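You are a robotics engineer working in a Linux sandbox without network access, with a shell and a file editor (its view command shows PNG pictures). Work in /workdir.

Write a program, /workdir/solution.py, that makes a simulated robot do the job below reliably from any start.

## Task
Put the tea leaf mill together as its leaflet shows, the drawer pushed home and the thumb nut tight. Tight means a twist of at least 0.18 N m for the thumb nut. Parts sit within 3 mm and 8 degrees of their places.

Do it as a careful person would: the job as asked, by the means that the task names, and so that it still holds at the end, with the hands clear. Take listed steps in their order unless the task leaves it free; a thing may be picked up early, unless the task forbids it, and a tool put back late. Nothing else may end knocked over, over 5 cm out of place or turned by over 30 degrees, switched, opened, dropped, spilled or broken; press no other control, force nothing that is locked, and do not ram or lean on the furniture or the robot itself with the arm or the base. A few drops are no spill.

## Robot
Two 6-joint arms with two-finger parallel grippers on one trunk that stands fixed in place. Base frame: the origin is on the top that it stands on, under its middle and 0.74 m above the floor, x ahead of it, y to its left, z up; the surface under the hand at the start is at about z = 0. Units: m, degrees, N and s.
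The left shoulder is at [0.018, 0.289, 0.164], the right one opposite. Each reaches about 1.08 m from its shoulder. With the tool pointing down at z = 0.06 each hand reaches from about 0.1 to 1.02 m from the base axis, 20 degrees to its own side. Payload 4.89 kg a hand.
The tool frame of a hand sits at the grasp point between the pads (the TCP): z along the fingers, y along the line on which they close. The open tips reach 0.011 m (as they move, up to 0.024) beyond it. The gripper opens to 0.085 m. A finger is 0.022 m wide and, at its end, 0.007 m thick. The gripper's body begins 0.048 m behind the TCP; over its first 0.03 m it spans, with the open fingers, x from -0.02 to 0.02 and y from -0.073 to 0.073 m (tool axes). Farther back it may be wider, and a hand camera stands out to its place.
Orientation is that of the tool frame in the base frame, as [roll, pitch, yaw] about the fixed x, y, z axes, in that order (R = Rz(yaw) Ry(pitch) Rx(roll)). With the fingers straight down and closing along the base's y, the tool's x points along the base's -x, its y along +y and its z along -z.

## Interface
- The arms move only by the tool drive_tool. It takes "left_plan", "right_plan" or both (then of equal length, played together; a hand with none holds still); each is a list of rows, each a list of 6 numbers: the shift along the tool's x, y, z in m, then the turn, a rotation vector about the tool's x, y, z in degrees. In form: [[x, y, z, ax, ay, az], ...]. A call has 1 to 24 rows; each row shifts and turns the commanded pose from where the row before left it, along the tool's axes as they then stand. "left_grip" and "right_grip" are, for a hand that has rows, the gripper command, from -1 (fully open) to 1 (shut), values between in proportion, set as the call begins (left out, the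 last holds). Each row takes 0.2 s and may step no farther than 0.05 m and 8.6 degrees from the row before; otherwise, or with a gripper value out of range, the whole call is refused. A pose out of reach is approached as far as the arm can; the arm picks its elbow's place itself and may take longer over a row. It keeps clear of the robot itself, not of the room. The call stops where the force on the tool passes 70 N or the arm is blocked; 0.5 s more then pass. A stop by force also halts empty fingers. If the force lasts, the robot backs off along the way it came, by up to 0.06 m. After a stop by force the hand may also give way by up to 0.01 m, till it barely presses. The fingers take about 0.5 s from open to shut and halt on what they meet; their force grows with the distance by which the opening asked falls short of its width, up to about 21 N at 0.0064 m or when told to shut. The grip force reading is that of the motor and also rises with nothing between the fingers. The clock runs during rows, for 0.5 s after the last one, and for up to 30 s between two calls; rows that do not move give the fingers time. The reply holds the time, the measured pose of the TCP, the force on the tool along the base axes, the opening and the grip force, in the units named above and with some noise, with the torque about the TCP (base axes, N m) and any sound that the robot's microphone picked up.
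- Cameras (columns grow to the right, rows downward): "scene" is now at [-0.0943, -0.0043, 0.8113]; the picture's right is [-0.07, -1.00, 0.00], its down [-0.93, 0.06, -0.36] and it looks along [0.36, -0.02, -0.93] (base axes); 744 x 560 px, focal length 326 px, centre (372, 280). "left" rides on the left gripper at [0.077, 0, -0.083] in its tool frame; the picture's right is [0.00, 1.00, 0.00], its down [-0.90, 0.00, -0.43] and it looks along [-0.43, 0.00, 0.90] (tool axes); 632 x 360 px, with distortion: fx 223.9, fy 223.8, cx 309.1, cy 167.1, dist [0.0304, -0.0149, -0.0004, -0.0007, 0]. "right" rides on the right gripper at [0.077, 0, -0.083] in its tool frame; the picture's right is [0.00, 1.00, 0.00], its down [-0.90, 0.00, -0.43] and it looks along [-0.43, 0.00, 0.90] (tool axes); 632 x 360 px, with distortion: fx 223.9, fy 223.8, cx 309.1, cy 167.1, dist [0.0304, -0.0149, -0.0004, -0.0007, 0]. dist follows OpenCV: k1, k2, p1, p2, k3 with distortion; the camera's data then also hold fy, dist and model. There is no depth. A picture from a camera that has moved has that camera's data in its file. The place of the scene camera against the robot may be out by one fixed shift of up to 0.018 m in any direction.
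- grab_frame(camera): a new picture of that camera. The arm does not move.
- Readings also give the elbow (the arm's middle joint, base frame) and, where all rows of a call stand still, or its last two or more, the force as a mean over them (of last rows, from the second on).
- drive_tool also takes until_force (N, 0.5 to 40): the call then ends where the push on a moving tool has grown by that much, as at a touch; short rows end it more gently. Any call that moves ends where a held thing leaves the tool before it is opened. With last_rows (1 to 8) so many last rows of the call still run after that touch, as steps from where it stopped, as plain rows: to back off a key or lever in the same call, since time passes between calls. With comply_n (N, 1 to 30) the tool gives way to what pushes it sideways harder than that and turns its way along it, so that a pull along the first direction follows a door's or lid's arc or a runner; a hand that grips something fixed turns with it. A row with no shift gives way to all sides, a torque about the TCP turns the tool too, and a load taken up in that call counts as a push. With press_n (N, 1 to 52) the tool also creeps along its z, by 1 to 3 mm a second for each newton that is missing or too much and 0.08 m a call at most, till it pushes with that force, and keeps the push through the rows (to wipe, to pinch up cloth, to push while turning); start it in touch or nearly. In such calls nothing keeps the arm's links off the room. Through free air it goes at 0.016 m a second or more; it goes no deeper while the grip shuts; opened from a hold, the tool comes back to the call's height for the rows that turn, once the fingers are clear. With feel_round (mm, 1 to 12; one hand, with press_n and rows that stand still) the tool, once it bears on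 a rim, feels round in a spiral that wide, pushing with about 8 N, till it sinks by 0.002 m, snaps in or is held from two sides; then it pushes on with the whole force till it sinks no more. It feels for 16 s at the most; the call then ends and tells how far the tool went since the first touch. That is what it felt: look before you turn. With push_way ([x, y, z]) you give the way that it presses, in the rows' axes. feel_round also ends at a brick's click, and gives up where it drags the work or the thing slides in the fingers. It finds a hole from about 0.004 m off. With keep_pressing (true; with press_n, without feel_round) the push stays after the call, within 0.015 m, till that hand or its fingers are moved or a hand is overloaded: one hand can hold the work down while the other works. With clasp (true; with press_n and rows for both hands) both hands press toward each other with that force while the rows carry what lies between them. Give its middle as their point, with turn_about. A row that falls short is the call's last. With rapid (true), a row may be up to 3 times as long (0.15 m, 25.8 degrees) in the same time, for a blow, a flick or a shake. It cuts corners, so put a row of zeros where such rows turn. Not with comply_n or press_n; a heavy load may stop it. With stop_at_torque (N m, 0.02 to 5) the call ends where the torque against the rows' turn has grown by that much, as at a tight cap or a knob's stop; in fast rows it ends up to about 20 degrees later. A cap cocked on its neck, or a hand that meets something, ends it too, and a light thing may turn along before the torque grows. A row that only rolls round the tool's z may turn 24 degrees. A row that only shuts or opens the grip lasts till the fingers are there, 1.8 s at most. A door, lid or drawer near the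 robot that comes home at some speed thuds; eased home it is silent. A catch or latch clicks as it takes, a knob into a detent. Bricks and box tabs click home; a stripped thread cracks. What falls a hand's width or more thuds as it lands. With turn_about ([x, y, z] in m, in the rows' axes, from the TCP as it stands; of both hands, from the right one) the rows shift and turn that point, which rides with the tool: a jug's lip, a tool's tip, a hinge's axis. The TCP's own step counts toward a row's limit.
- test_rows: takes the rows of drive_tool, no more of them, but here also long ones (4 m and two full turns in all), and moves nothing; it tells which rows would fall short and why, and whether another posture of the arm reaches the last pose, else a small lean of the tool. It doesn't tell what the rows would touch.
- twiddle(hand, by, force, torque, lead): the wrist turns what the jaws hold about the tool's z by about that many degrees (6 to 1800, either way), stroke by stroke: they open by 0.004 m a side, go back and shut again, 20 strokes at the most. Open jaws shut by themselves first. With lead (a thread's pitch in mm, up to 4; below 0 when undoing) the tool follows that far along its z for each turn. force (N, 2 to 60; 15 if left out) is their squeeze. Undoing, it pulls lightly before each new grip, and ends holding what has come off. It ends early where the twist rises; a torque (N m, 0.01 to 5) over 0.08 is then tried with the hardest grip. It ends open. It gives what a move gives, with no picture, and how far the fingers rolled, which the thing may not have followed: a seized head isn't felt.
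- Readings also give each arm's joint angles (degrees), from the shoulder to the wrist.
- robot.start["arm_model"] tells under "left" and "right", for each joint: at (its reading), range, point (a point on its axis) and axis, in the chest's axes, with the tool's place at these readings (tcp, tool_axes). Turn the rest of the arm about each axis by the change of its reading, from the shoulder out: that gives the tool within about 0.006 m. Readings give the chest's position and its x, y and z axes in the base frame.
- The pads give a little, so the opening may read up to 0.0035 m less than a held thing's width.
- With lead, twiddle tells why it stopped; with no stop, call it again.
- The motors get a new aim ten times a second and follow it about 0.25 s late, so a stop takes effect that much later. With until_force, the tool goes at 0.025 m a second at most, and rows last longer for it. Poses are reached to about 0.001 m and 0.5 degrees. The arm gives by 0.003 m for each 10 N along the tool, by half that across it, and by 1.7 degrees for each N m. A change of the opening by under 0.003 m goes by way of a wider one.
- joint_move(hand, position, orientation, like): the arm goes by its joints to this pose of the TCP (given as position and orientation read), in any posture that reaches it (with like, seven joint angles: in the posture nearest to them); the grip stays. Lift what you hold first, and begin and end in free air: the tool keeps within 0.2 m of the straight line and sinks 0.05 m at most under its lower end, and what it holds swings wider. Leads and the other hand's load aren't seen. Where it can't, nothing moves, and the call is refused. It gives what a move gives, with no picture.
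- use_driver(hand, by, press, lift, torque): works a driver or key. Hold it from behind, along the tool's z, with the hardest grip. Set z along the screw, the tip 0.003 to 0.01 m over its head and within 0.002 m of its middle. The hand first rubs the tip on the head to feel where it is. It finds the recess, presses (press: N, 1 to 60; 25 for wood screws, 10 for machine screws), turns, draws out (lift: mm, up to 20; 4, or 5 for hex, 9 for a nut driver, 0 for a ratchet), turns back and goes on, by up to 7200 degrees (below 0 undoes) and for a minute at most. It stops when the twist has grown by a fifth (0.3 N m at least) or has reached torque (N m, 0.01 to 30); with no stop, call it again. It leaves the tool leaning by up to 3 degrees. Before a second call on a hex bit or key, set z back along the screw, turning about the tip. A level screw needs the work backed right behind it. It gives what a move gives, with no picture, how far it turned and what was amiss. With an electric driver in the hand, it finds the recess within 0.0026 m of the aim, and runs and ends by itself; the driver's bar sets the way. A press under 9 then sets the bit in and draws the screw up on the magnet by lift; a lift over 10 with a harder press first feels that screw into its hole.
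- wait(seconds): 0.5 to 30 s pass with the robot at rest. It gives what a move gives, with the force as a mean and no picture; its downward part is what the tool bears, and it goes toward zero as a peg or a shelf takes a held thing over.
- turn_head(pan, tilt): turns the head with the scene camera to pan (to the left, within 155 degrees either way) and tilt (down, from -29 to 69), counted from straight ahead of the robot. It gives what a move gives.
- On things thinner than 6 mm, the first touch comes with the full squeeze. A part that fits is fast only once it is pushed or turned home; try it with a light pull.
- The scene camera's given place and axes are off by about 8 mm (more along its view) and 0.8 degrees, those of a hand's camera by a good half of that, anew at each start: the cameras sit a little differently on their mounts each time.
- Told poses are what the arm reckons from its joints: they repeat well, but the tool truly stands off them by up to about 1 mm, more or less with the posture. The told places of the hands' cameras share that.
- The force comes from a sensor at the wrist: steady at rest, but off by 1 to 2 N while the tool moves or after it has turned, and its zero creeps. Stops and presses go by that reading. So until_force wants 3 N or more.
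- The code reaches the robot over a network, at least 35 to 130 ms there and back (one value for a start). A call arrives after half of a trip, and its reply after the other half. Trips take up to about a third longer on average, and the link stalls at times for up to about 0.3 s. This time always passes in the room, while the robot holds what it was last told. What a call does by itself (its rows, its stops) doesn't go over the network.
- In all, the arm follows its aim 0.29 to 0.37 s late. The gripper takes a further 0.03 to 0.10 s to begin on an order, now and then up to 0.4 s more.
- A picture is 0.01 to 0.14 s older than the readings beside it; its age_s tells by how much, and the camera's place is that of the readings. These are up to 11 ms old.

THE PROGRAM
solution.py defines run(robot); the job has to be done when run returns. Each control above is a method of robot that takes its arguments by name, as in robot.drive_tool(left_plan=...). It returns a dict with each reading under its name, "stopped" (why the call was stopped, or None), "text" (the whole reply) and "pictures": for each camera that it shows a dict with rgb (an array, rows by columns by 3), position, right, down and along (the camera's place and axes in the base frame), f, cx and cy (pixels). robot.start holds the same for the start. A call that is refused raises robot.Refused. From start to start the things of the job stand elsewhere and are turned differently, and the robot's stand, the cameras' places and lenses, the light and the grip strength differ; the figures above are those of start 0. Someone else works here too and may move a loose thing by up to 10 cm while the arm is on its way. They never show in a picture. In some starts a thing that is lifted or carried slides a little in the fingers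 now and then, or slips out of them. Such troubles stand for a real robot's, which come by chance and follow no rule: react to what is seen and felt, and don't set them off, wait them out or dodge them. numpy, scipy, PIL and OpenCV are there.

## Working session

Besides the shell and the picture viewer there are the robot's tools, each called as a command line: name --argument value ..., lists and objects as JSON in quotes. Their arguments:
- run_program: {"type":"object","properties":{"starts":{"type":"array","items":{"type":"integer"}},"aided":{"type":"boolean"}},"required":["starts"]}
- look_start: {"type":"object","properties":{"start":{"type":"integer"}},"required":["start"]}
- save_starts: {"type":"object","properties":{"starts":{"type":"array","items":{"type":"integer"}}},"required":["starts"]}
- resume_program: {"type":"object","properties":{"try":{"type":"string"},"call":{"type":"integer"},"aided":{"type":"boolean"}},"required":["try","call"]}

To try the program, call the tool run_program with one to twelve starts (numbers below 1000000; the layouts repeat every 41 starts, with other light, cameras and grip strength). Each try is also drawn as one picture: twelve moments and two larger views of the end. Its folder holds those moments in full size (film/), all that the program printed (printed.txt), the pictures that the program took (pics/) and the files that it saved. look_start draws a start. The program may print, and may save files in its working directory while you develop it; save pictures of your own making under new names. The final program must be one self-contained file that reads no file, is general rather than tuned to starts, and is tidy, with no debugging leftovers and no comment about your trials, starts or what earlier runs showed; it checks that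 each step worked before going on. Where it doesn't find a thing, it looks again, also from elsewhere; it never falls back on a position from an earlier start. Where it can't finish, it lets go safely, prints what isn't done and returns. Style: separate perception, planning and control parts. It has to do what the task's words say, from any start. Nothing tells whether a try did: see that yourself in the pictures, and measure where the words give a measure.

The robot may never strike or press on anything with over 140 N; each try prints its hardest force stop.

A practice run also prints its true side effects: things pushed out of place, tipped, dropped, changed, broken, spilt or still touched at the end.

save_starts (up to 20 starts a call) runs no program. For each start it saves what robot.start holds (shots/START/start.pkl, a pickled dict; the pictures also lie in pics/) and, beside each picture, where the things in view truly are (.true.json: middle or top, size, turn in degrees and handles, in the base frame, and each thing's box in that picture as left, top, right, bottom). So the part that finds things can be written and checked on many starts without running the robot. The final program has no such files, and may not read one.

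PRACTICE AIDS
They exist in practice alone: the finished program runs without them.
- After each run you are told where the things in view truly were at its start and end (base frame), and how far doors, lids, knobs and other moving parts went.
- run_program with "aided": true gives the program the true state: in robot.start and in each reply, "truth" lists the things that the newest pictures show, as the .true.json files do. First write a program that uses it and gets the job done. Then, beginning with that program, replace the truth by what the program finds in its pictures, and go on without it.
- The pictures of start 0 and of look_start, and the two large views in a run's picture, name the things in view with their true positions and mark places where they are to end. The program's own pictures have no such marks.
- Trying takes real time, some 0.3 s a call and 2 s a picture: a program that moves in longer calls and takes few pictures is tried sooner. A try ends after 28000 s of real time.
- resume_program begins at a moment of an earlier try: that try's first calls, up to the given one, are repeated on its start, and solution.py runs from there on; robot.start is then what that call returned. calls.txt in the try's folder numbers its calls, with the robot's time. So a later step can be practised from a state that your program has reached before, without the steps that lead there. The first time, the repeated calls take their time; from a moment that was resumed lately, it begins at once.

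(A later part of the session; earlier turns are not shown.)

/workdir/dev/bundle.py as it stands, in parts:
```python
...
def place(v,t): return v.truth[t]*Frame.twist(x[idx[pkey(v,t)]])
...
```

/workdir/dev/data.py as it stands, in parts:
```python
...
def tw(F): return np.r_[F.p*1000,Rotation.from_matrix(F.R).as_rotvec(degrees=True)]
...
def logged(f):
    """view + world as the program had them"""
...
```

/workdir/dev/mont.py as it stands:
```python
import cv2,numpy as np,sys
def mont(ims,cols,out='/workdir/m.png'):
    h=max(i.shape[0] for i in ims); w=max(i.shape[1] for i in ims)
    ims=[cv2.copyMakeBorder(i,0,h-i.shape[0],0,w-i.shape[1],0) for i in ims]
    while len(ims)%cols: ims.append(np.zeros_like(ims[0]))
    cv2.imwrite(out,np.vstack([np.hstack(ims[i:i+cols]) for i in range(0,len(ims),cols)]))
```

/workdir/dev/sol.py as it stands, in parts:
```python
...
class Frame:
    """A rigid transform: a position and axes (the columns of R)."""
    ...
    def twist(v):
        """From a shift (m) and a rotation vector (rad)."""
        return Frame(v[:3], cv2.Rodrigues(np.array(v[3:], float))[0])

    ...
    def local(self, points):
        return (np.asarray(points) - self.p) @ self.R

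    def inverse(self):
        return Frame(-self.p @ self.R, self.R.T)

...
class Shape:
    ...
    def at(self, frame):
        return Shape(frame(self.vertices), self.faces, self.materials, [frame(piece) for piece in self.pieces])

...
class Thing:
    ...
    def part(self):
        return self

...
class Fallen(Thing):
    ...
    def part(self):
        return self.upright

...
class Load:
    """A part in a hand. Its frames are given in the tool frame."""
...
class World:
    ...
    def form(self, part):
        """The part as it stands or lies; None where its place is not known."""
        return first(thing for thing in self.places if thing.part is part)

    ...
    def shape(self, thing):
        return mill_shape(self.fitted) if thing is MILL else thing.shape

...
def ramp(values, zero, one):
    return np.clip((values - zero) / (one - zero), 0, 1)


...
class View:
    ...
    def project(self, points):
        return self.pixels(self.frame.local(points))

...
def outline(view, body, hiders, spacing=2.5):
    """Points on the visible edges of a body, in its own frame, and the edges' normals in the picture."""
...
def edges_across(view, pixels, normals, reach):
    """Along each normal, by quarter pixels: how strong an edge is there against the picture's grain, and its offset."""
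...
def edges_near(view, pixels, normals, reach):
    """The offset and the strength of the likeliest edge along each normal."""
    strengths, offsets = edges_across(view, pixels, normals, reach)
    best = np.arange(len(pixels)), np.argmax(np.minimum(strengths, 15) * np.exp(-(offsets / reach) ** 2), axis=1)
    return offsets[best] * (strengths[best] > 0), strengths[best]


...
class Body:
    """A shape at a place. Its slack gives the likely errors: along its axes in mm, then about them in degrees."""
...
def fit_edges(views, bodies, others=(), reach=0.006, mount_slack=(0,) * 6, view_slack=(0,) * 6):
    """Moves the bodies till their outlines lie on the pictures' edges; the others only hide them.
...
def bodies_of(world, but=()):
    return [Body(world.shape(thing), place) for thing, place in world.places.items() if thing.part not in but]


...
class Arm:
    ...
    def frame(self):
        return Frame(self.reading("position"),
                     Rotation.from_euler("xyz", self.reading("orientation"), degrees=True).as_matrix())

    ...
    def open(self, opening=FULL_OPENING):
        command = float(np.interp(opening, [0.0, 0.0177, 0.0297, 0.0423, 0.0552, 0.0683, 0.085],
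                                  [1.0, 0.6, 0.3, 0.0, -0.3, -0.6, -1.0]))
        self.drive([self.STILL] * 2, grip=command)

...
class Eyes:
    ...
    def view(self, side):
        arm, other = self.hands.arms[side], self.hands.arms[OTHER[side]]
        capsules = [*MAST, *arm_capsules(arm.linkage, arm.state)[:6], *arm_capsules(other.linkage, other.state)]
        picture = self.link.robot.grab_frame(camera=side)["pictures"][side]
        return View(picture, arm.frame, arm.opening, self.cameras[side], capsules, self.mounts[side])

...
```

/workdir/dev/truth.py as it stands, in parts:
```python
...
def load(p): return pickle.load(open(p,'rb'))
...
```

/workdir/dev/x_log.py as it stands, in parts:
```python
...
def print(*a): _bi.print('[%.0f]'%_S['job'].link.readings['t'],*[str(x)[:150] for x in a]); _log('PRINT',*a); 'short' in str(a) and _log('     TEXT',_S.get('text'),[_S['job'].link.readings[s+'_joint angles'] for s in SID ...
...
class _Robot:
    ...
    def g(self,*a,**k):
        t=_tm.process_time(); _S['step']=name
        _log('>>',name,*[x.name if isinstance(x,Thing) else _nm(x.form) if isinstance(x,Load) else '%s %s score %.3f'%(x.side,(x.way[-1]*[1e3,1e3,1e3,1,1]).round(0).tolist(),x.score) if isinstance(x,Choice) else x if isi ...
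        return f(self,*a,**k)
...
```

```bash
cd /workdir; cat > dev/t_hold3.py <<'EOF'
"""single-step data on slips: for each view, the fit from no slip; gains and true motions"""
from data import *
import sys,time,copy
out=[]
def fit(view,shape,place,slack,others,reach=0.003): return fit_edges([view],[Body(shape,place,slack)],others,reach)[0][0]
def learn(view,shape,place,others):
    b=Body(shape,place); pts,nrm=outline(view,b,[b,*others]); px=view.project(place(pts)); o,s=edges_near(view,px,nrm,2.5)
    ok=s>2.5
    seen=view.frame.local(place(pts)); seen[:,:2]+=o[:,None]*nrm*seen[:,2:]/view.focal
    return view.hand.local(view.frame(seen))[ok],nrm[ok]
for r in sys.argv[2:]:
    ld=None
    for f in sorted(glob.glob(r+'/v*.pkl')):
        d=load(f)
        if not d['load']: continue
        v,W=logged(f); form=v.load.form; part=form.part; others=bodies_of(W)
        if d['load'][4] is None:
            ld=Load(form,v.load.hold,v.load.taken); first=None
            ld.looked=v.hand.inverse()*fit(v,form.shape,v.hand*ld.in_tool,(3,3,3,2,2,0 if form.round else 1),others,0.004).place
            L,N=learn(v,form.shape,v.hand*ld.looked,others)
        if ld is None or part not in v.inview or form is not part: continue
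        th=v.raw[part]; P=v.hand*ld.taken; e=(np.array(th['centre'])-P(part.middle))*1e3
        if first is None: first=v.hand.R.T@e; continue
        e=e-v.hand.R@first
        pads=v.hand*ld.pads; shape=form.shape.at(ld.pads.inverse()*ld.looked)
        still=fit(v,shape,pads,(0,)*6,others)
        moved=max((fit(v,shape,pads*Frame.twist((0,0,-slide,0,np.radians(swing),0)),(0.3,0,4,0,4,0),others) for slide,swing in [(0,0),*itertools.product((0.002,0.005,0.009),(0,4,-4))]),key=lambda b:b.support)
        def res(place):
            Q=place*ld.pads.inverse()*ld.taken; return ((Q(part.middle)-P(part.middle))[2]*1e3,Q.lean,tw(pads.inverse()*place)[[2,4]])
        # learned outline: vote
        loc=ld.pads.local(L); g=[(z,a) for z in np.arange(-0.012,0.0041,0.0005) for a in np.arange(-12,12.1,1)]
        px=v.project(pads(loc)); R=40.; st,of=edges_across(v,px,N,R); edges=ramp(st,1.5,4); near=np.minimum(cv2.GaussianBlur(edges,(0,0),2.4,sigmaY=1e-3)*2.5*2.4,1)
        sc=[]
        for z,a in g:
            dd=np.sum((v.project((pads*Frame.twist((0,0,z,0,np.radians(a),0)))(loc))-px)*N,axis=1)
            sc.append(near[np.arange(len(px)),np.int32(4*(dd.clip(-R,R)+R)+.5)].mean())
        k=int(np.argmax(sc)); k0=int(np.argmin([abs(z)*1e3+abs(a) for z,a in g]))
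        out.append(dict(f=f[5:],t=part.name.split()[-1],dz=e[2],tilt=th['tilt'],lean0=P.lean,still=still.support,moved=moved.support,est=res(moved.place),
                        l_still=sc[k0],l_moved=sc[k],l_est=res(pads*Frame.twist((0,0,g[k][0],0,np.radians(g[k][1]),0))),n=len(L)))
pickle.dump(out,open(sys.argv[1],'wb'))
EOF
export OMP_NUM_THREADS=1; (python3 dev/t_hold3.py /tmp/h1.pkl runs/038_* runs/032_start1* & python3 dev/t_hold3.py /tmp/h2.pkl runs/037_* runs/032_start[268]* ; wait); cat > /tmp/s.py <<'EOF'
import pickle,numpy as np
np.set_printoptions(suppress=True,linewidth=200)
R=pickle.load(open('/tmp/h1.pkl','rb'))+pickle.load(open('/tmp/h2.pkl','rb'))
R=[r for r in R if -12<r['dz']<5 and r['tilt']<20]
quiet=[r for r in R if abs(r['dz'])<1.3 and abs(r['tilt']-r['lean0'])<1.6]; slip=[r for r in R if r['dz']<-1.5]
print(len(quiet),len(slip))
big=lambda e:abs(e[2][1])>2.5 or abs(e[0])>2
print('FALSE')
for r in quiet:
    a=r['moved']>max(r['still']+.04,.6) and big(r['est']); b=r['l_moved']>r['l_still']+.04 and big(r['l_est'])
    if a or b: print(r['t'],r['f'],'| %.2f +%.2f dz%.1f'%(r['still'],r['moved']-r['still'],r['est'][0]),r['est'][2].round(1),'| %.2f +%.2f dz%.1f'%(r['l_still'],r['l_moved']-r['l_still'],r['l_est'][0]),r['l_est'][2].round(1))
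print('TRUE')
for r in slip: print(r['t'],r['f'],'dz%.1f tilt %d'%(r['dz'],r['tilt']),'| %.2f +%.2f dz%.1f l%.0f'%(r['still'],r['moved']-r['still'],*r['est'][:2]),'| %.2f +%.2f dz%.1f l%.0f'%(r['l_still'],r['l_moved']-r['l_still'],*r['l_est'][:2]))
EOF
python3 /tmp/s.py
```

```text
551 41
FALSE
crank 038_start0/v050.pkl | 0.63 +0.12 dz-3.3 [0.4 5.7] | 0.50 +0.02 dz-9.9 [-10.5  -1. ]
drawer 038_start30/v014.pkl | 0.82 +0.08 dz-0.4 [-0.6  0.7] | 0.53 +0.05 dz-2.5 [-2.5  0. ]
drawer 038_start31/v016.pkl | 0.72 +0.05 dz-1.3 [-2.2  3.8] | 0.69 +0.00 dz0.0 [0. 0.]
drawer 038_start31/v017.pkl | 0.70 +0.05 dz-1.4 [-2.3  3.8] | 0.66 +0.00 dz0.0 [0. 0.]
drawer 038_start31/v018.pkl | 0.61 +0.12 dz-10.9 [-9.  -8.6] | 0.50 +0.01 dz-1.3 [-2.5  5. ]
drawer 038_start31/v019.pkl | 0.55 +0.19 dz-5.1 [-3.5 -7.1] | 0.30 +0.02 dz0.8 [ 1.5 -3. ]
ring 038_start32/v038.pkl | 0.68 +0.18 dz2.1 [2.1 1.6] | 0.78 +0.00 dz0.0 [0. 0.]
ring 038_start33/v032.pkl | 0.61 +0.10 dz-7.6 [-7.7 -4.6] | 0.65 +0.00 dz0.5 [0.5 0. ]
lid 038_start35/v043.pkl | 0.79 +0.12 dz-2.8 [-2.8  2.1] | 0.86 +0.00 dz-0.0 [0. 0.]
crank 038_start35/v052.pkl | 0.77 +0.11 dz2.1 [ 0.5 -2.6] | 0.70 +0.00 dz0.0 [0. 0.]
crank 038_start36/v052.pkl | 0.88 +0.05 dz-2.3 [0.4 4.3] | 0.75 +0.00 dz0.0 [0. 0.]
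crank 038_start36/v053.pkl | 0.84 +0.08 dz-2.1 [0.4 4.1] | 0.76 +0.00 dz0.0 [0. 0.]
nut 038_start36/v058.pkl | 0.92 +0.06 dz-1.9 [-2.   3.3] | 0.80 +0.06 dz-1.8 [-2.  5.]
drawer 038_start37/v022.pkl | 0.67 +0.05 dz-0.2 [-0.6  1.4] | 0.36 +0.08 dz-2.7 [-2.5 -1. ]
crank 038_start37/v066.pkl | 0.76 +0.09 dz2.3 [-0.8 -4.8] | 0.54 +0.08 dz4.2 [-1. -8.]
crank 038_start37/v067.pkl | 0.75 +0.09 dz2.8 [-0.4 -4.9] | 0.55 +0.06 dz4.2 [-1. -8.]
drawer 038_start39/v028.pkl | 0.80 +0.08 dz0.6 [0.5 0.3] | 0.52 +0.06 dz-3.8 [ -1.5 -10. ]
drawer 038_start39/v029.pkl | 0.73 +0.09 dz-0.3 [-1.   3.1] | 0.35 +0.01 dz0.5 [0.5 0. ]
ring 032_start12/v029.pkl | 0.68 +0.10 dz0.3 [0.3 4.9] | 0.70 +0.00 dz0.0 [0. 0.]
ring 032_start12/v030.pkl | 0.70 +0.09 dz0.4 [0.4 5.2] | 0.69 +0.00 dz0.0 [0. 0.]
crank 032_start12/v050.pkl | 0.80 +0.10 dz2.2 [ 0.  -3.4] | 0.66 +0.09 dz4.3 [ 0.5 -6. ]
crank 032_start12/v051.pkl | 0.79 +0.07 dz1.8 [-0.1 -2.9] | 0.71 +0.07 dz-0.8 [0.5 2. ]
crank 032_start12/v052.pkl | 0.75 +0.16 dz3.7 [ 0.5 -5. ] | 0.72 +0.07 dz-0.8 [0.5 2. ]
drawer 032_start13/v022.pkl | 0.49 +0.14 dz-1.4 [-2.   2.6] | 0.61 +0.02 dz-0.5 [-0.5  0. ]
ring 032_start13/v038.pkl | 0.69 +0.15 dz-0.1 [-0.3 -7.9] | 0.72 +0.00 dz0.0 [0. 0.]
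ring 032_start15/v045.pkl | 0.74 +0.08 dz1.3 [1.3 4.2] | 0.80 +0.00 dz0.0 [0. 0.]
ring 032_start15/v046.pkl | 0.66 +0.15 dz-0.8 [-0.9 -5.9] | 0.78 +0.00 dz0.0 [0. 0.]
drawer 032_start16/v022.pkl | 0.65 +0.13 dz-0.4 [-1.   2.4] | 0.36 +0.09 dz-3.8 [-4.5  3. ]
drawer 032_start16/v023.pkl | 0.46 +0.32 dz0.3 [-0.3  2.6] | 0.24 +0.03 dz0.5 [0. 2.]
ring 032_start16/v034.pkl | 0.55 +0.08 dz0.7 [0.7 2.6] | 0.78 +0.00 dz0.0 [0. 0.]
ring 032_start16/v035.pkl | 0.59 +0.06 dz1.0 [1.1 3.1] | 0.80 +0.00 dz0.0 [0. 0.]
crank 032_start16/v052.pkl | 0.75 +0.14 dz2.8 [ 1.  -2.9] | 0.62 +0.01 dz-0.9 [1. 3.]
nut 032_start16/v058.pkl | 0.95 +0.03 dz-1.7 [-1.9  4.9] | 0.82 +0.05 dz-1.7 [-2.  6.]
crank 032_start18/v063.pkl | 0.74 +0.13 dz1.9 [ 0.2 -2.6] | 0.60 +0.00 dz0.0 [0. 0.]
crank 032_start18/v064.pkl | 0.79 +0.08 dz3.4 [ 0.6 -4.3] | 0.62 +0.00 dz0.0 [0. 0.]
drawer 037_start22/v038.pkl | 0.55 +0.11 dz-0.4 [ 0.2 -3.6] | 0.53 +0.00 dz0.0 [0. 0.]
ring 037_start23/v037.pkl | 0.66 +0.15 dz0.1 [0.2 3.4] | 0.68 +0.00 dz0.0 [0. 0.]
crank 037_start23/v070.pkl | 0.80 +0.06 dz-1.7 [0.7 3.8] | 0.80 +0.00 dz0.0 [0. 0.]
crank 037_start23/v071.pkl | 0.81 +0.05 dz-1.6 [0.7 3.7] | 0.80 +0.00 dz0.0 [0. 0.]
ring 037_start24/v034.pkl | 0.61 +0.08 dz1.8 [1.9 3.4] | 0.64 +0.01 dz0.5 [0.5 0. ]
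ring 037_start24/v035.pkl | 0.59 +0.08 dz-1.1 [-1.2 -3.4] | 0.63 +0.00 dz0.5 [0.5 0. ]
ring 037_start24/v036.pkl | 0.61 +0.06 dz-0.9 [-1.  -5.6] | 0.65 +0.00 dz0.5 [0.5 0. ]
ring 037_start24/v037.pkl | 0.60 +0.08 dz1.6 [1.6 2.9] | 0.56 +0.01 dz-1.0 [-1.  0.]
crank 037_start24/v054.pkl | 0.79 +-0.01 dz-0.2 [-0.8 -0.9] | 0.54 +0.04 dz1.9 [ 0. -3.]
ring 037_start25/v029.pkl | 0.55 +0.16 dz3.2 [3.2 2.9] | 0.69 +0.00 dz0.0 [0. 0.]
ring 037_start25/v030.pkl | 0.56 +0.15 dz3.2 [3.3 2.2] | 0.70 +0.00 dz0.0 [0. 0.]
ring 037_start25/v039.pkl | 0.63 +0.22 dz3.1 [3.2 2.3] | 0.76 +0.00 dz0.0 [0. 0.]
ring 037_start25/v040.pkl | 0.63 +0.19 dz3.2 [3.2 2.9] | 0.78 +0.00 dz0.0 [0. 0.]
drawer 037_start25/v106.pkl | 0.65 +0.21 dz0.5 [ 0.8 -1.3] | 0.31 +0.18 dz-1.1 [-3.5 10. ]
ring 037_start27/v031.pkl | 0.61 +0.15 dz2.3 [2.3 1.9] | 0.77 +0.00 dz0.0 [0. 0.]
ring 037_start27/v032.pkl | 0.60 +0.14 dz2.2 [2.2 1.9] | 0.75 +0.00 dz0.0 [0. 0.]
nut 037_start27/v058.pkl | 0.89 +0.03 dz-1.1 [-1.2 -2.4] | 0.69 +0.04 dz-1.5 [-1.5  3. ]
hopper 037_start29/v035.pkl | 0.77 +0.05 dz-0.1 [-0.1 -1.6] | 0.52 +0.11 dz-2.0 [-2. -2.]
hopper 037_start29/v036.pkl | 0.71 +0.12 dz-0.1 [-0.  -1.6] | 0.50 +0.12 dz-3.0 [-3. -3.]
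drawer 037_start34/v029.pkl | 0.73 +0.10 dz-0.7 [-1.3  2.7] | 0.55 +0.03 dz0.5 [0.5 0. ]
drawer 037_start34/v030.pkl | 0.61 +0.24 dz-0.6 [-1.2  2.6] | 0.31 +0.01 dz-0.5 [-0.5  0. ]
ring 037_start6/v037.pkl | 0.76 +0.07 dz0.8 [0.8 3. ] | 0.70 +0.00 dz0.0 [0. 0.]
nut 037_start6/v061.pkl | 0.83 +0.07 dz0.2 [0.2 1.7] | 0.51 +0.06 dz-3.5 [-3.5 -2. ]
drawer 032_start2/v019.pkl | 0.54 +0.26 dz-1.5 [-2.3  3.1] | 0.25 +0.02 dz0.2 [0. 1.]
crank 032_start2/v052.pkl | 0.74 +0.07 dz3.9 [-0.1 -6.1] | 0.68 +0.00 dz5.8 [ 0. -9.]
ring 032_start20/v030.pkl | 0.59 +0.21 dz2.0 [2.1 2.1] | 0.63 +0.01 dz0.5 [0.5 0. ]
ring 032_start20/v031.pkl | 0.65 +0.11 dz2.3 [2.4 2.3] | 0.64 +0.00 dz0.0 [0. 0.]
crank 032_start20/v048.pkl | 0.73 +0.11 dz1.6 [-0.9 -4. ] | 0.53 +0.10 dz3.4 [-1. -7.]
crank 032_start20/v049.pkl | 0.66 +0.12 dz0.8 [-1.1 -3. ] | 0.50 +0.11 dz2.2 [-1. -5.]
crank 032_start20/v050.pkl | 0.60 +0.12 dz1.0 [-0.9 -2.8] | 0.58 +0.04 dz-0.5 [-0.5  0. ]
nut 032_start20/v055.pkl | 0.95 +0.03 dz0.6 [ 0.6 -2.6] | 0.60 +0.15 dz-0.0 [ 0. -3.]
nut 032_start20/v056.pkl | 0.93 +0.02 dz0.2 [ 0.2 -2.1] | 0.61 +0.14 dz-0.0 [ 0. -3.]
crank 032_start21/v059.pkl | 0.75 +0.15 dz-2.0 [0.6 4.1] | 0.50 +0.11 dz-2.2 [1. 5.]
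crank 032_start21/v060.pkl | 0.67 +0.13 dz-1.5 [0.7 3.5] | 0.43 +0.11 dz-1.5 [1. 4.]
nut 032_start21/v065.pkl | 0.86 +0.06 dz1.0 [1.  0.1] | 0.63 +0.08 dz-2.4 [-2.5 -6. ]
TRUE
drawer 038_start37/v015.pkl dz-2.9 tilt 3 | 0.34 +0.43 dz-4.3 l3 | 0.29 +0.19 dz-2.6 l7
cone 038_start37/v028.pkl dz-2.8 tilt 3 | 0.61 +0.29 dz-1.9 l3 | 0.41 +0.38 dz-1.9 l3
cone 038_start37/v029.pkl dz-2.4 tilt 1 | 0.58 +0.29 dz-2.2 l0 | 0.39 +0.37 dz-1.9 l1
ring 038_start37/v038.pkl dz-1.5 tilt 4 | 0.44 +0.11 dz-3.2 l3 | 0.35 +0.22 dz-1.5 l4
ring 038_start37/v039.pkl dz-2.1 tilt 5 | 0.45 +0.06 dz-7.5 l4 | 0.35 +0.18 dz-1.5 l5
crank 038_start39/v079.pkl dz-4.0 tilt 5 | 0.46 +0.17 dz-9.9 l5 | 0.36 +0.10 dz-9.7 l5
crank 038_start39/v080.pkl dz-3.6 tilt 0 | 0.45 +0.20 dz-9.6 l0 | 0.37 +0.10 dz-3.1 l0
crank 038_start39/v081.pkl dz-3.2 tilt 1 | 0.45 +0.19 dz-9.8 l1 | 0.38 +0.09 dz-2.5 l1
crank 038_start39/v082.pkl dz-3.1 tilt 1 | 0.42 +0.25 dz-9.6 l1 | 0.37 +0.10 dz-3.1 l1
drawer 032_start12/v017.pkl dz-1.7 tilt 1 | 0.48 +0.35 dz-3.3 l2 | 0.36 +0.20 dz-4.0 l1
hopper 032_start12/v038.pkl dz-2.9 tilt 1 | 0.56 +0.27 dz-5.1 l8 | 0.47 +0.14 dz-4.5 l10
hopper 032_start12/v039.pkl dz-3.1 tilt 0 | 0.57 +0.22 dz-6.0 l5 | 0.49 +0.13 dz-4.5 l9
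hopper 032_start13/v043.pkl dz-1.8 tilt 2 | 0.51 +0.25 dz-6.5 l1 | 0.45 +0.13 dz-5.1 l5
hopper 032_start13/v044.pkl dz-1.7 tilt 3 | 0.60 +0.15 dz-6.1 l4 | 0.49 +0.09 dz1.0 l2
drawer 032_start15/v031.pkl dz-2.5 tilt 4 | 0.38 +0.46 dz-2.5 l2 | 0.33 +0.29 dz-2.2 l3
drawer 032_start15/v032.pkl dz-1.6 tilt 1 | 0.40 +0.44 dz-2.8 l0 | 0.28 +0.32 dz-2.2 l0
drawer 032_start15/v033.pkl dz-2.3 tilt 1 | 0.41 +0.32 dz-2.6 l0 | 0.28 +0.22 dz-1.6 l8
drawer 032_start15/v034.pkl dz-2.3 tilt 1 | 0.41 +0.39 dz-3.6 l0 | 0.22 +0.08 dz-3.0 l2
hopper 032_start15/v058.pkl dz-2.7 tilt 0 | 0.48 +0.43 dz-2.9 l0 | 0.40 +0.32 dz-3.0 l0
hopper 032_start15/v059.pkl dz-2.8 tilt 0 | 0.48 +0.44 dz-2.9 l0 | 0.40 +0.33 dz-3.0 l0
crank 032_start17/v055.pkl dz-3.7 tilt 4 | 0.86 +0.04 dz0.5 l0 | 0.63 +0.01 dz0.5 l0
crank 032_start17/v056.pkl dz-3.2 tilt 4 | 0.86 +0.04 dz0.1 l1 | 0.59 +0.05 dz4.4 l7
drawer 037_start22/v026.pkl dz-3.7 tilt 4 | 0.38 +0.35 dz-3.0 l3 | 0.37 +0.15 dz-2.2 l3
nut 037_start23/v076.pkl dz-3.3 tilt 1 | 0.10 +0.90 dz-2.9 l1 | 0.11 +0.71 dz-3.0 l1
nut 037_start23/v077.pkl dz-3.2 tilt 1 | 0.22 +0.75 dz-3.1 l1 | 0.19 +0.60 dz-3.0 l1
nut 037_start23/v078.pkl dz-2.6 tilt 1 | 0.25 +0.72 dz-2.9 l0 | 0.20 +0.56 dz-3.0 l1
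ring 037_start28/v031.pkl dz-4.3 tilt 4 | 0.50 +0.25 dz-3.6 l2 | 0.32 +0.27 dz-2.4 l3
ring 037_start28/v032.pkl dz-3.5 tilt 1 | 0.50 +0.31 dz-3.2 l1 | 0.34 +0.27 dz-3.2 l10
drawer 037_start34/v015.pkl dz-4.0 tilt 7 | 0.52 +0.15 dz-8.6 l6 | 0.36 +0.17 dz-8.3 l1
drawer 037_start34/v016.pkl dz-3.8 tilt 1 | 0.51 +0.21 dz-6.7 l5 | 0.33 +0.20 dz-8.2 l7
drawer 037_start34/v017.pkl dz-3.9 tilt 1 | 0.46 +0.29 dz-5.6 l4 | 0.37 +0.11 dz-5.9 l3
drawer 037_start34/v018.pkl dz-6.1 tilt 7 | 0.34 +0.42 dz-6.2 l3 | 0.27 +0.19 dz-6.6 l4
crank 037_start34/v064.pkl dz-1.5 tilt 2 | 0.90 +0.07 dz-1.5 l2 | 0.78 +0.01 dz-0.6 l1
crank 037_start34/v065.pkl dz-1.5 tilt 0 | 0.80 +0.13 dz-1.5 l0 | 0.74 +0.02 dz-3.1 l2
drawer 037_start38/v028.pkl dz-1.9 tilt 5 | 0.45 +0.43 dz-3.3 l3 | 0.39 +0.26 dz-2.7 l6
drawer 037_start38/v029.pkl dz-2.1 tilt 2 | 0.45 +0.45 dz-3.1 l0 | 0.38 +0.29 dz-3.2 l1
drawer 037_start38/v030.pkl dz-2.5 tilt 2 | 0.38 +0.44 dz-3.4 l0 | 0.34 +0.18 dz-1.9 l2
drawer 037_start38/v031.pkl dz-2.0 tilt 2 | 0.41 +0.46 dz-2.8 l0 | 0.24 +0.07 dz-2.2 l1
drawer 037_start6/v015.pkl dz-5.1 tilt 7 | 0.37 +0.33 dz-4.7 l2 | 0.23 +0.27 dz-4.6 l6
drawer 037_start6/v016.pkl dz-8.5 tilt 12 | 0.35 +0.26 dz-9.3 l3 | 0.22 +0.24 dz-9.1 l3
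drawer 037_start6/v017.pkl dz-8.6 tilt 6 | 0.36 +0.25 dz-9.3 l3 | 0.21 +0.30 dz-8.5 l4
```

```bash
cd /workdir && ls && wc -l src/*.py && cat src/a_geometry.py src/b_parts.py
```

```text
dev
m.png
m2.png
m3.png
o0.txt
o1.txt
pics
runs
shots
solution.py
src
src_017
src_018
src_030
src_032
src_037
src_038
start0
tab.py
   189 src/a_geometry.py
   310 src/b_parts.py
   573 src/c_perception.py
   657 src/d_planning.py
   276 src/e_control.py
   319 src/f_job.py
  2324 total
import itertools
from dataclasses import dataclass, field, replace
from functools import cache, cached_property

import cv2
import numpy as np
from scipy.sparse.csgraph import dijkstra
from scipy.spatial.transform import Rotation

# =============================================================================
# Geometry: frames and shapes
# =============================================================================

X, Y, Z = range(3)
AXES = np.eye(3)
UP = AXES[Z]


def first(options):
    """The first option that is not None, or None."""
    return next((option for option in options if option is not None), None)


def unit(v):
    return v / np.maximum(np.linalg.norm(v, axis=-1, keepdims=True), 1e-12)


def wrap(degrees):
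    return (degrees + 180.0) % 360.0 - 180.0


def heading(degrees):
    """The level unit vector at this azimuth."""
    a = np.radians(degrees)
    return np.stack([np.cos(a), np.sin(a), np.zeros_like(a)], axis=-1)


def azimuth(v):
    return np.degrees(np.arctan2(v[..., 1], v[..., 0]))


def segment_distance(points, a, b):
    along = np.sum((points - a) * (b - a), axis=-1, keepdims=True) / np.sum((b - a) ** 2, axis=-1, keepdims=True)
    return np.linalg.norm(points - a - np.clip(along, 0, 1) * (b - a), axis=-1)


def capsule_distances(points, capsules):
    """From each of the points to each of the capsules (end, end, radius), along a new last axis."""
    a, b, radii = map(np.array, zip(*capsules))
    span = np.sum((b - a) ** 2, axis=1)
    along = points @ (b - a).T - np.sum(a * (b - a), axis=1)
    share = np.clip(along / span, 0, 1)
    square = np.sum(points**2, axis=-1, keepdims=True) - 2 * points @ a.T + np.sum(a**2, axis=1)
    return np.sqrt(np.abs(square + share * (share * span - 2 * along))) - radii


def box_distance(points, low, high):
    out = np.maximum(np.asarray(low) - points, points - np.asarray(high))
    return np.linalg.norm(np.maximum(out, 0), axis=-1) + np.minimum(out.max(axis=-1), 0)


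class Frame:
    """A rigid transform: a position and axes (the columns of R)."""

    def __init__(self, p=(0.0, 0.0, 0.0), R=None):
        self.p = np.array(p, float)
        self.R = np.eye(3) if R is None else np.array(R, float)

    @staticmethod
    def upright(x, y, z=0.0, yaw=0.0):
        return Frame((x, y, z), Rotation.from_euler("z", yaw, degrees=True).as_matrix())

    @staticmethod
    def twist(v):
        """From a shift (m) and a rotation vector (rad)."""
        return Frame(v[:3], cv2.Rodrigues(np.array(v[3:], float))[0])

    def __mul__(self, other):
        return Frame(self.p + self.R @ other.p, self.R @ other.R)

    def __call__(self, points):
        return np.asarray(points) @ self.R.T + self.p

    def local(self, points):
        return (np.asarray(points) - self.p) @ self.R

    def inverse(self):
        return Frame(-self.p @ self.R, self.R.T)

    @property
    def yaw(self):
        return float(azimuth(self.R[:, 0]))

    @property
    def lean(self):
        return float(np.degrees(np.arccos(np.clip(self.R[2, 2], -1.0, 1.0))))


class Shape:
    """A closed triangle mesh with a material on each face."""

    CREASE = np.cos(np.radians(35.0))

    def __init__(self, vertices, faces, materials, pieces=None):
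        self.vertices = np.array(vertices, float)
        self.pieces = pieces or [self.vertices]  # the corners of each of the solids that it is made of
        self.bounds = self.vertices.min(axis=0), self.vertices.max(axis=0)
        self.faces = np.array(faces, int)
        self.materials = np.array(materials)
        a, b, c = self.vertices[self.faces].transpose(1, 0, 2)
        cross = np.cross(b - a, c - a)
        self.areas = np.linalg.norm(cross, axis=1) / 2
        self.normals = unit(cross)
        owner = {(f[i], f[(i + 1) % 3]): n for n, f in enumerate(self.faces.tolist()) for i in range(3)}
        edges = np.array([(i, j, n, owner[j, i]) for (i, j), n in owner.items() if i < j])
        bend = np.sum(self.normals[edges[:, 2]] * self.normals[edges[:, 3]], axis=1)
        edges, bend = edges[bend < 0.99999], bend[bend < 0.99999]
        self.edge_ends, self.edge_faces = edges[:, :2], edges[:, 2:]
        self.creased = bend < self.CREASE

    def __add__(self, other):
        return Shape(np.vstack([self.vertices, other.vertices]),
                     np.vstack([self.faces, other.faces + len(self.vertices)]),
                     np.concatenate([self.materials, other.materials]), self.pieces + other.pieces)

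    def at(self, frame):
        return Shape(frame(self.vertices), self.faces, self.materials, [frame(piece) for piece in self.pieces])

    @cached_property
    def samples(self):
        """Points spread evenly over the outside, with their normals times the area of each, and their materials."""
        count = 500
        face = np.searchsorted(np.cumsum(self.areas), (np.arange(count) + 0.5) / count * self.areas.sum())
        shares = np.random.default_rng(0).dirichlet((1, 1, 1), count)
        points = np.einsum("nk,nkj->nj", shares, self.vertices[self.faces[face]])
        outside = np.zeros(count, bool)
        for eye in unit(np.array([*itertools.product((-1, 1), (-1, 1), (-2, 2)), UP, -UP])):
            facing = self.normals[face] @ eye > 0
            outside |= facing & ~hidden(points - eye, self.vertices[self.faces] - eye)
        face = face[outside]
        return points[outside], self.normals[face] * self.areas.sum() / count, self.materials[face]


def hidden(points, triangles):
    """Which points lie behind a triangle, as seen from the origin."""
    a, b, c = triangles.transpose(1, 0, 2)
    normals = np.cross(b - a, c - a)
    offsets = np.sum(normals * a, axis=1)
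    a, b, c, normals, offsets = (v[offsets < 0] for v in (a, b, c, normals, offsets))
    rays = unit(points)
    inside = (rays @ np.cross(a, b).T <= 0) & (rays @ np.cross(b, c).T <= 0) & (rays @ np.cross(c, a).T <= 0)
    depth = offsets / np.minimum(rays @ normals.T, -1e-15)
    return (inside & (depth < np.linalg.norm(points, axis=1)[:, None] - 0.0008)).any(axis=1)


def sweep(loops, material, hollow):
    """Joins loops of equal length: up the outside, then (if hollow) down the inside."""
    loops = np.array(loops, float)
    count, n = loops.shape[:2]
    faces = []
    for k in range(count if hollow else count - 1):
        low, high = k * n, (k + 1) % count * n
        for i in range(n):
            j = (i + 1) % n
            faces += [(low + i, low + j, high + j), (low + i, high + j, high + i)]
    if not hollow:
        top = (count - 1) * n
        for i in range(1, n - 1):
            faces += [(0, i + 1, i), (top, top + i, top + i + 1)]
    return Shape(loops.reshape(-1, 3) / 1000, faces, [material] * len(faces))


def lathe(material, profile, hollow=True, sides=32):
    """A body of revolution from (radius, height) pairs in mm."""
    rim = heading(np.arange(sides) * 360.0 / sides)
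    return sweep([rim * r + UP * z for r, z in profile], material, hollow)


def rectangle(x0, x1, y0, y1, z):
    return [(x0, y0, z), (x1, y0, z), (x1, y1, z), (x0, y1, z)]


def block(material, x0, x1, y0, y1, z0, z1):
    """A box with these bounds in mm."""
    return sweep([rectangle(x0, x1, y0, y1, z0), rectangle(x0, x1, y0, y1, z1)], material, False)


def square(half, z):
    return rectangle(-half, half, -half, half, z)


# =============================================================================
# The things of the job (lengths of shapes in mm, all others in m)
# =============================================================================


@dataclass(frozen=True)
class Hold:
    """A way to take an upright part between the pads."""

    point: tuple  # in the part's frame: what the pads meet on, and the lowest that they may reach
    width: float
    tilts: tuple  # of the tool, the best first
    yaws: tuple = ()  # of the tool against the part; none where any will do


@dataclass(frozen=True)
class Pinch:
    """A way to take a part that has fallen over: along one of its axes, which must lie level."""

    axis: int
    point: tuple  # in the part's frame: between the middles of the pads
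    width: float


@dataclass(frozen=True, eq=False)
class Thing:
    """Its frame lies in its foot, with z up as it stands in the finished mill."""

    name: str
    shape: Shape
    round: bool = False
    likeness: int = 1  # how many times in a turn it looks much the same
    seat: tuple = ()  # its place in the mill's frame
    preset: float = 0.0  # how far round it is put on, for the nut to drag it back
    release: float = 0.0  # how far over its seat the fingers let go of it
    leeway: float = 0.004  # how far out of its seat it may seem to stand when it is home
    holds: tuple = ()  # to fit it
    spare_holds: tuple = ()  # only to fetch it from an awkward place
    falls: tuple = ()  # how else it may come to lie: turned about which of its axes, and how far
    pinches: tuple = ()
    inner: Frame = Frame()  # the part's own frame in this one

    @property
    def part(self):
        return self

    @property
    def settled(self):
        return self

    @property
    def forms(self):
        """As it stands, and as it may lie."""
        return [self, *(tipped(self, *fall) for fall in self.falls)]

    @property
    def height(self):
        return float(self.shape.bounds[1][Z])

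    @property
    def middle(self):
        return np.mean(self.shape.bounds, axis=0)

    @cached_property
    def radius(self):
        return float(np.linalg.norm((self.shape.vertices - self.middle)[:, :2], axis=1).max())


@dataclass(frozen=True, eq=False)
class Fallen(Thing):
    """A part that is turned about one of its axes. Its frame lies on the table under it."""

    upright: Thing = None
    axis: int = X
    angle: float = 0.0

    @property
    def part(self):
        return self.upright

    @property
    def settled(self):
        """The form in which it comes to rest if it is let go like this."""
        angles = [0, *(angle for axis, angle in self.part.falls if axis == self.axis)]
        return tipped(self.part, self.axis, min(angles, key=lambda angle: abs(angle - self.angle)))


@cache
def tipped(part, axis, angle):
    if angle == 0:
        return part
    turn = Frame.twist(np.r_[0, 0, 0, np.radians(angle) * AXES[axis]]) * Frame(-UP * part.middle)
    inner = Frame(-UP * turn(part.shape.vertices).min(axis=0)) * turn
    still_round = part.round and angle % 180 == 0
    return Fallen(part.name, part.shape.at(inner), still_round, likeness=1 if still_round or part is CRANK else 2,
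                  upright=part, axis=axis, angle=angle, inner=inner)


FACING_FRONT = Rotation.from_euler("x", 90, degrees=True).as_matrix()
ANY_TILT = (0, -32, -50)

# The drawer's slot opens toward the mill's -y; the crank is to point along its +x.
MILL = Thing(
    "leaf mill base",
    block("iron", -65.4, 65.4, -65.4, 65.4, 0, 11.2)
    + block("walnut", -52.7, -29.3, -52.7, 52.7, 11.2, 50.4)
    + block("walnut", 29.3, 52.7, -52.7, 52.7, 11.2, 50.4)
    + block("walnut", -29.3, 29.3, 31, 52.6, 11.2, 50.4)
    + block("walnut", -55.3, 55.3, -55.3, 55.3, 50.4, 75)
    + lathe("brass", [(32.7, 75), (32.7, 80.9), (25.8, 80.9), (25.8, 75)], sides=48)
    + lathe("steel", [(5, 75), (5, 147.5)], hollow=False, sides=16)
    + block("steel", -3.5, 3.5, -3.5, 3.5, 147.5, 158)
    + lathe("steel", [(2.3, 158), (2.3, 170)], hollow=False, sides=16),
    likeness=4, holds=(Hold((0, 0, 0.1485), 0.007, (0,), (0, 90, 180, 270)),))
SPINDLE_TIP, THREAD_LEAD = 0.170, 0.00125
KNOB_HOME = -0.0705  # along the mill's y: the end of the drawer's knob

DRAWER = Thing(
    "powder drawer",
    sweep([rectangle(-27.9, 27.9, -40.3, 34.5, 0), rectangle(-27.9, 27.9, -40.3, 34.5, 34),
           rectangle(-24.7, 24.7, -36.8, 31.8, 34), rectangle(-24.7, 24.7, -36.8, 31.8, 3.1)], "beech", False)
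    + (sweep([rectangle(-25.9, 25.9, -14.9, 14.9, -40.5), rectangle(-27.9, 27.9, -17, 17, -34.5)], "beech", False)
       + lathe("brass", [(3.7, 40.3), (3.7, 48.1), (7.8, 48.5), (7.8, 58.7), (5.9, 60.8)], False, 16)
       ).at(Frame((0, 0, 0.017), FACING_FRONT)),
    likeness=2, seat=(0, -0.010, 0.014), leeway=0.0025,
    holds=(Hold((0, -0.025, 0.008), 0.056, (-32, -42), (-90,)),),
    spare_holds=(*(Hold((0, y, 0.008), 0.056, ANY_TILT, (-90, 90)) for y in (-0.02, 0, 0.02)),
                 *(Hold((0, y, 0.014), 0.004, (0, -20), (0, 180)) for y in (-0.038, 0.038)),
                 *(Hold((x, 0, 0.014), 0.004, (0, -32), (-90, 90)) for x in (-0.026, 0.026))),
    falls=((X, -90), (X, -180), (Y, 90), (Y, -90)),
    pinches=(Pinch(X, (0, 0, 0.017), 0.056), Pinch(Y, (0, 0.036, 0.03), 0.008), Pinch(Z, (0, 0, 0.017), 0.034)))
CONE = Thing(
    "burr cone",
    lathe("ceramic", [(16, 0), (16.1, 9.3), (10.1, 26), (5.2, 26), (5.2, 0)]),
    round=True, seat=(0, 0, 0.075), release=0.0075,
    holds=(Hold((0, 0, 0.002), 0.032, (-32, -42)),),
    spare_holds=(Hold((0, 0, 0.002), 0.032, ANY_TILT),),
    falls=((X, 90), (X, 110), (X, 180)),
    pinches=(Pinch(X, (0, 0, 0.009), 0.032), Pinch(Z, (0, 0, 0.013), 0.026)))
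RING = Thing(
    "burr ring",
    lathe("iron", [(23.7, 0), (23.7, 20), (19.7, 20), (19.7, 0)]),
    round=True, seat=(0, 0, 0.075),
    holds=(Hold((0, 0, 0.008), 0.048, (-32, -42)),),
    spare_holds=(Hold((0, 0, 0.004), 0.048, ANY_TILT),),
    falls=((X, 90),),
    pinches=(Pinch(X, (0, 0, 0.01), 0.048), Pinch(Z, (0, 0, 0.01), 0.02)))
HOPPER = Thing(
    "copper hopper",
    lathe("copper", [(27.6, 0), (27, 19), (28.4, 44), (29.2, 50), (27, 50), (25.4, 19), (24.8, 0)]),
    round=True, seat=(0, 0, 0.081),
    holds=(Hold((0, 0, 0.028), 0.058, (0,)), Hold((0, 0, 0.025), 0.058, (-32,))),
    spare_holds=(Hold((0, 0, 0.025), 0.058, ANY_TILT),),
    falls=((X, 90), (X, 180)),
    pinches=(Pinch(X, (0, 0, 0.028), 0.058), Pinch(Z, (0, 0, 0.025), 0.05)))
LID = Thing(
    "hopper lid",
    lathe("iron", [(23.5, 0), (23.5, 6), (29, 6), (29, 10), (11.4, 11.8), (11.4, 22.8), (5.2, 22.8), (5.2, 0)]),
    round=True, seat=(0, 0, 0.125),
    holds=(Hold((0, 0, 0.014), 0.023, (0, -32)),),
    spare_holds=(Hold((0, 0, 0.014), 0.023, ANY_TILT),),
    falls=((X, 90), (X, 144), (X, 180)),
    pinches=(Pinch(X, (0, 0, 0.008), 0.058), Pinch(Z, (0, 0, 0.011), 0.023)))
CRANK = Thing(
    "mill crank",
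    sweep([square(9.6, 0), square(9.6, 10.8), square(4.3, 10.8), square(4.3, 0)], "steel", True)
    + block("steel", 9.6, 76, -5.5, 5.5, 1, 4.2)
    + lathe("walnut", [(7.8, 6), (10.6, 15.7), (10.6, 30), (8, 35)], False, 16).at(Frame((0.072, 0, 0))),
    seat=(0, 0, 0.147), preset=4.5, leeway=0.006,
    holds=(Hold((0, 0, 0.002), 0.020, (0,), (0, 180)), Hold((0, 0, 0.002), 0.020, (-25,), (180,))),
    spare_holds=(Hold((0, 0, 0.002), 0.020, ANY_TILT, (180,)), Hold((0.072, 0, 0.014), 0.021, ANY_TILT)),
    falls=((X, 90), (X, -90), (Y, -162)),
    pinches=(Pinch(X, (0.072, 0, 0.024), 0.021), Pinch(Y, (0, 0, 0.005), 0.02), Pinch(Z, (0, 0, 0.005), 0.011)))
NUT = Thing(
    "thumb nut",
    lathe("brass", [(8, 0), (8, 3.5), (14, 3.5), (14, 13.4), (13.1, 15), (3.2, 15), (3.2, 0)]),
    round=True, seat=(0, 0, 0.158), release=0.007,
    holds=(Hold((0, 0, 0.005), 0.028, (0,)),),
    spare_holds=(Hold((0, 0, 0.003), 0.028, ANY_TILT),),
    falls=((X, 90), (X, 180)),
    pinches=(Pinch(X, (0, 0, 0.009), 0.028), Pinch(Z, (0, 0, 0.0075), 0.015)))

STEPS = (DRAWER, CONE, RING, HOPPER, LID, CRANK, NUT)  # in the leaflet's order

# The leaflet leans back from its foot line: x points behind it, y along the line.
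LEAFLET_HALF_WIDTH, LEAFLET_TOP, LEAFLET_LEAN, LEAFLET_DEPTH = 0.21, 0.265, 0.134, 0.193
LEAFLET_FACE, LEAFLET_BACK = (sweep([rectangle(x, x + 1, -210, 210, 0), rectangle(134, 135, -210, 210, 265)], "paper", False)
                              for x in (0, 192))
LEAFLET = Thing("leaflet", LEAFLET_FACE + LEAFLET_BACK)

FULL_OPENING = 0.085


def tip_reach(opening):
    """How far the finger tips reach beyond the TCP."""
    return float(np.interp(opening, [0.0, 0.018, 0.030, 0.042, 0.055, 0.068, 0.085],
                           [0.0240, 0.0242, 0.0235, 0.0222, 0.0200, 0.0166, 0.0109]))


@cache
def mill_shape(fitted):
    return sum((part.shape.at(Frame(part.seat)) for part in fitted), MILL.shape)


@dataclass
class Load:
    """A part in a hand. Its frames are given in the tool frame."""

    form: Thing  # the part, as it is to be set down
    hold: Hold | Pinch
    taken: Frame  # how it sat in the hand when the fingers shut
    for_fitting: bool = True  # else it is to be set down again
    looked: Frame = None  # how it then seemed to sit, to the camera
    slip: Frame = Frame()  # how it has moved since
    misses: int = 0  # how often it has failed to go in

    @property
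    def part(self):
        return self.form.part

    @property
    def spoilt(self):
        """Whether it had better be set down and taken anew."""
        change = self.pads.inverse() * self.slip * self.pads
        return self.misses > 1 or change.p[2] < -0.008 or change.lean > 12

    @property
    def in_tool(self):
        return self.slip * self.taken

    @property
    def pads(self):
        """Where the pads bear on it, with y from pad to pad and z along the part's own."""
        up = unit(self.in_tool.R[:, 2] * (1, 0, 1))
        return Frame((0, 0, tip_reach(self.hold.width) - 0.008), np.column_stack([np.cross((0, 1, 0), up), (0, 1, 0), up]))


class Setback(Exception):
    """A step did not go as planned."""


def expect(condition, otherwise):
    if not condition:
        raise Setback(otherwise)
    return condition


class Places(dict):
    """By thing: where it stands or lies by itself."""

    def __missing__(self, thing):
        raise Setback(f"the {thing.name} is not where it was")


@dataclass
class World:
    """What is known of the room. Places are frames in the robot's base frame."""

    wall: float = 0.52  # y of the wall along the table's left edge; at the least, just beyond the left arm's foot
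    table: np.ndarray = None  # its least and its greatest x and y
    places: Places = field(default_factory=Places)
    last_seen: dict = field(default_factory=dict)  # by part: the same, also when it has gone from there
    tumbled: set = field(default_factory=set)  # the parts that may lie any way up
    loads: dict = field(default_factory=dict)  # side: what that hand holds
    fitted: tuple = ()
    nut_tight: bool = False
    front_known: bool = False  # till then, the mill's place may be out by quarter turns
    caution: float = 0.0  # how much wider a berth than usual the arms give each other and the mast

    @property
    def floor(self):
        """The height above which a hand is clear of all that may be moved, or is not found yet."""
        return 0.19 if LEAFLET in self.places else 0.3

    def loose(self, thing):
        return thing not in self.fitted and all(load.part is not thing for load in self.loads.values())

    def form(self, part):
        """The part as it stands or lies; None where its place is not known."""
        return first(thing for thing in self.places if thing.part is part)

    def forget(self, part):
        self.places.pop(self.form(part), None)

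    def put(self, thing, place):
        self.forget(thing.part)
        self.places[thing] = self.last_seen[thing.part] = place

    def unfit(self, part):
        self.fitted = tuple(other for other in self.fitted if other is not part)

    def lose(self, part, point):
        """Notes that a part has fallen from about this point."""
        self.unfit(part)
        self.tumbled.add(part)
        self.last_seen[part] = Frame(point * (1, 1, 0))

    def lost_at_mill(self, part):
        return part in self.tumbled and part in self.last_seen and np.linalg.norm(self.last_seen[part].p - self.places[MILL].p) < 0.13

    def shape(self, thing):
        return mill_shape(self.fitted) if thing is MILL else thing.shape

    def seat(self, part):
        return self.places[MILL] * Frame.upright(*part.seat, part.preset)

    def everything(self):
        return {**self.places, **{part: self.seat(part) for part in self.fitted if MILL in self.places}}
```

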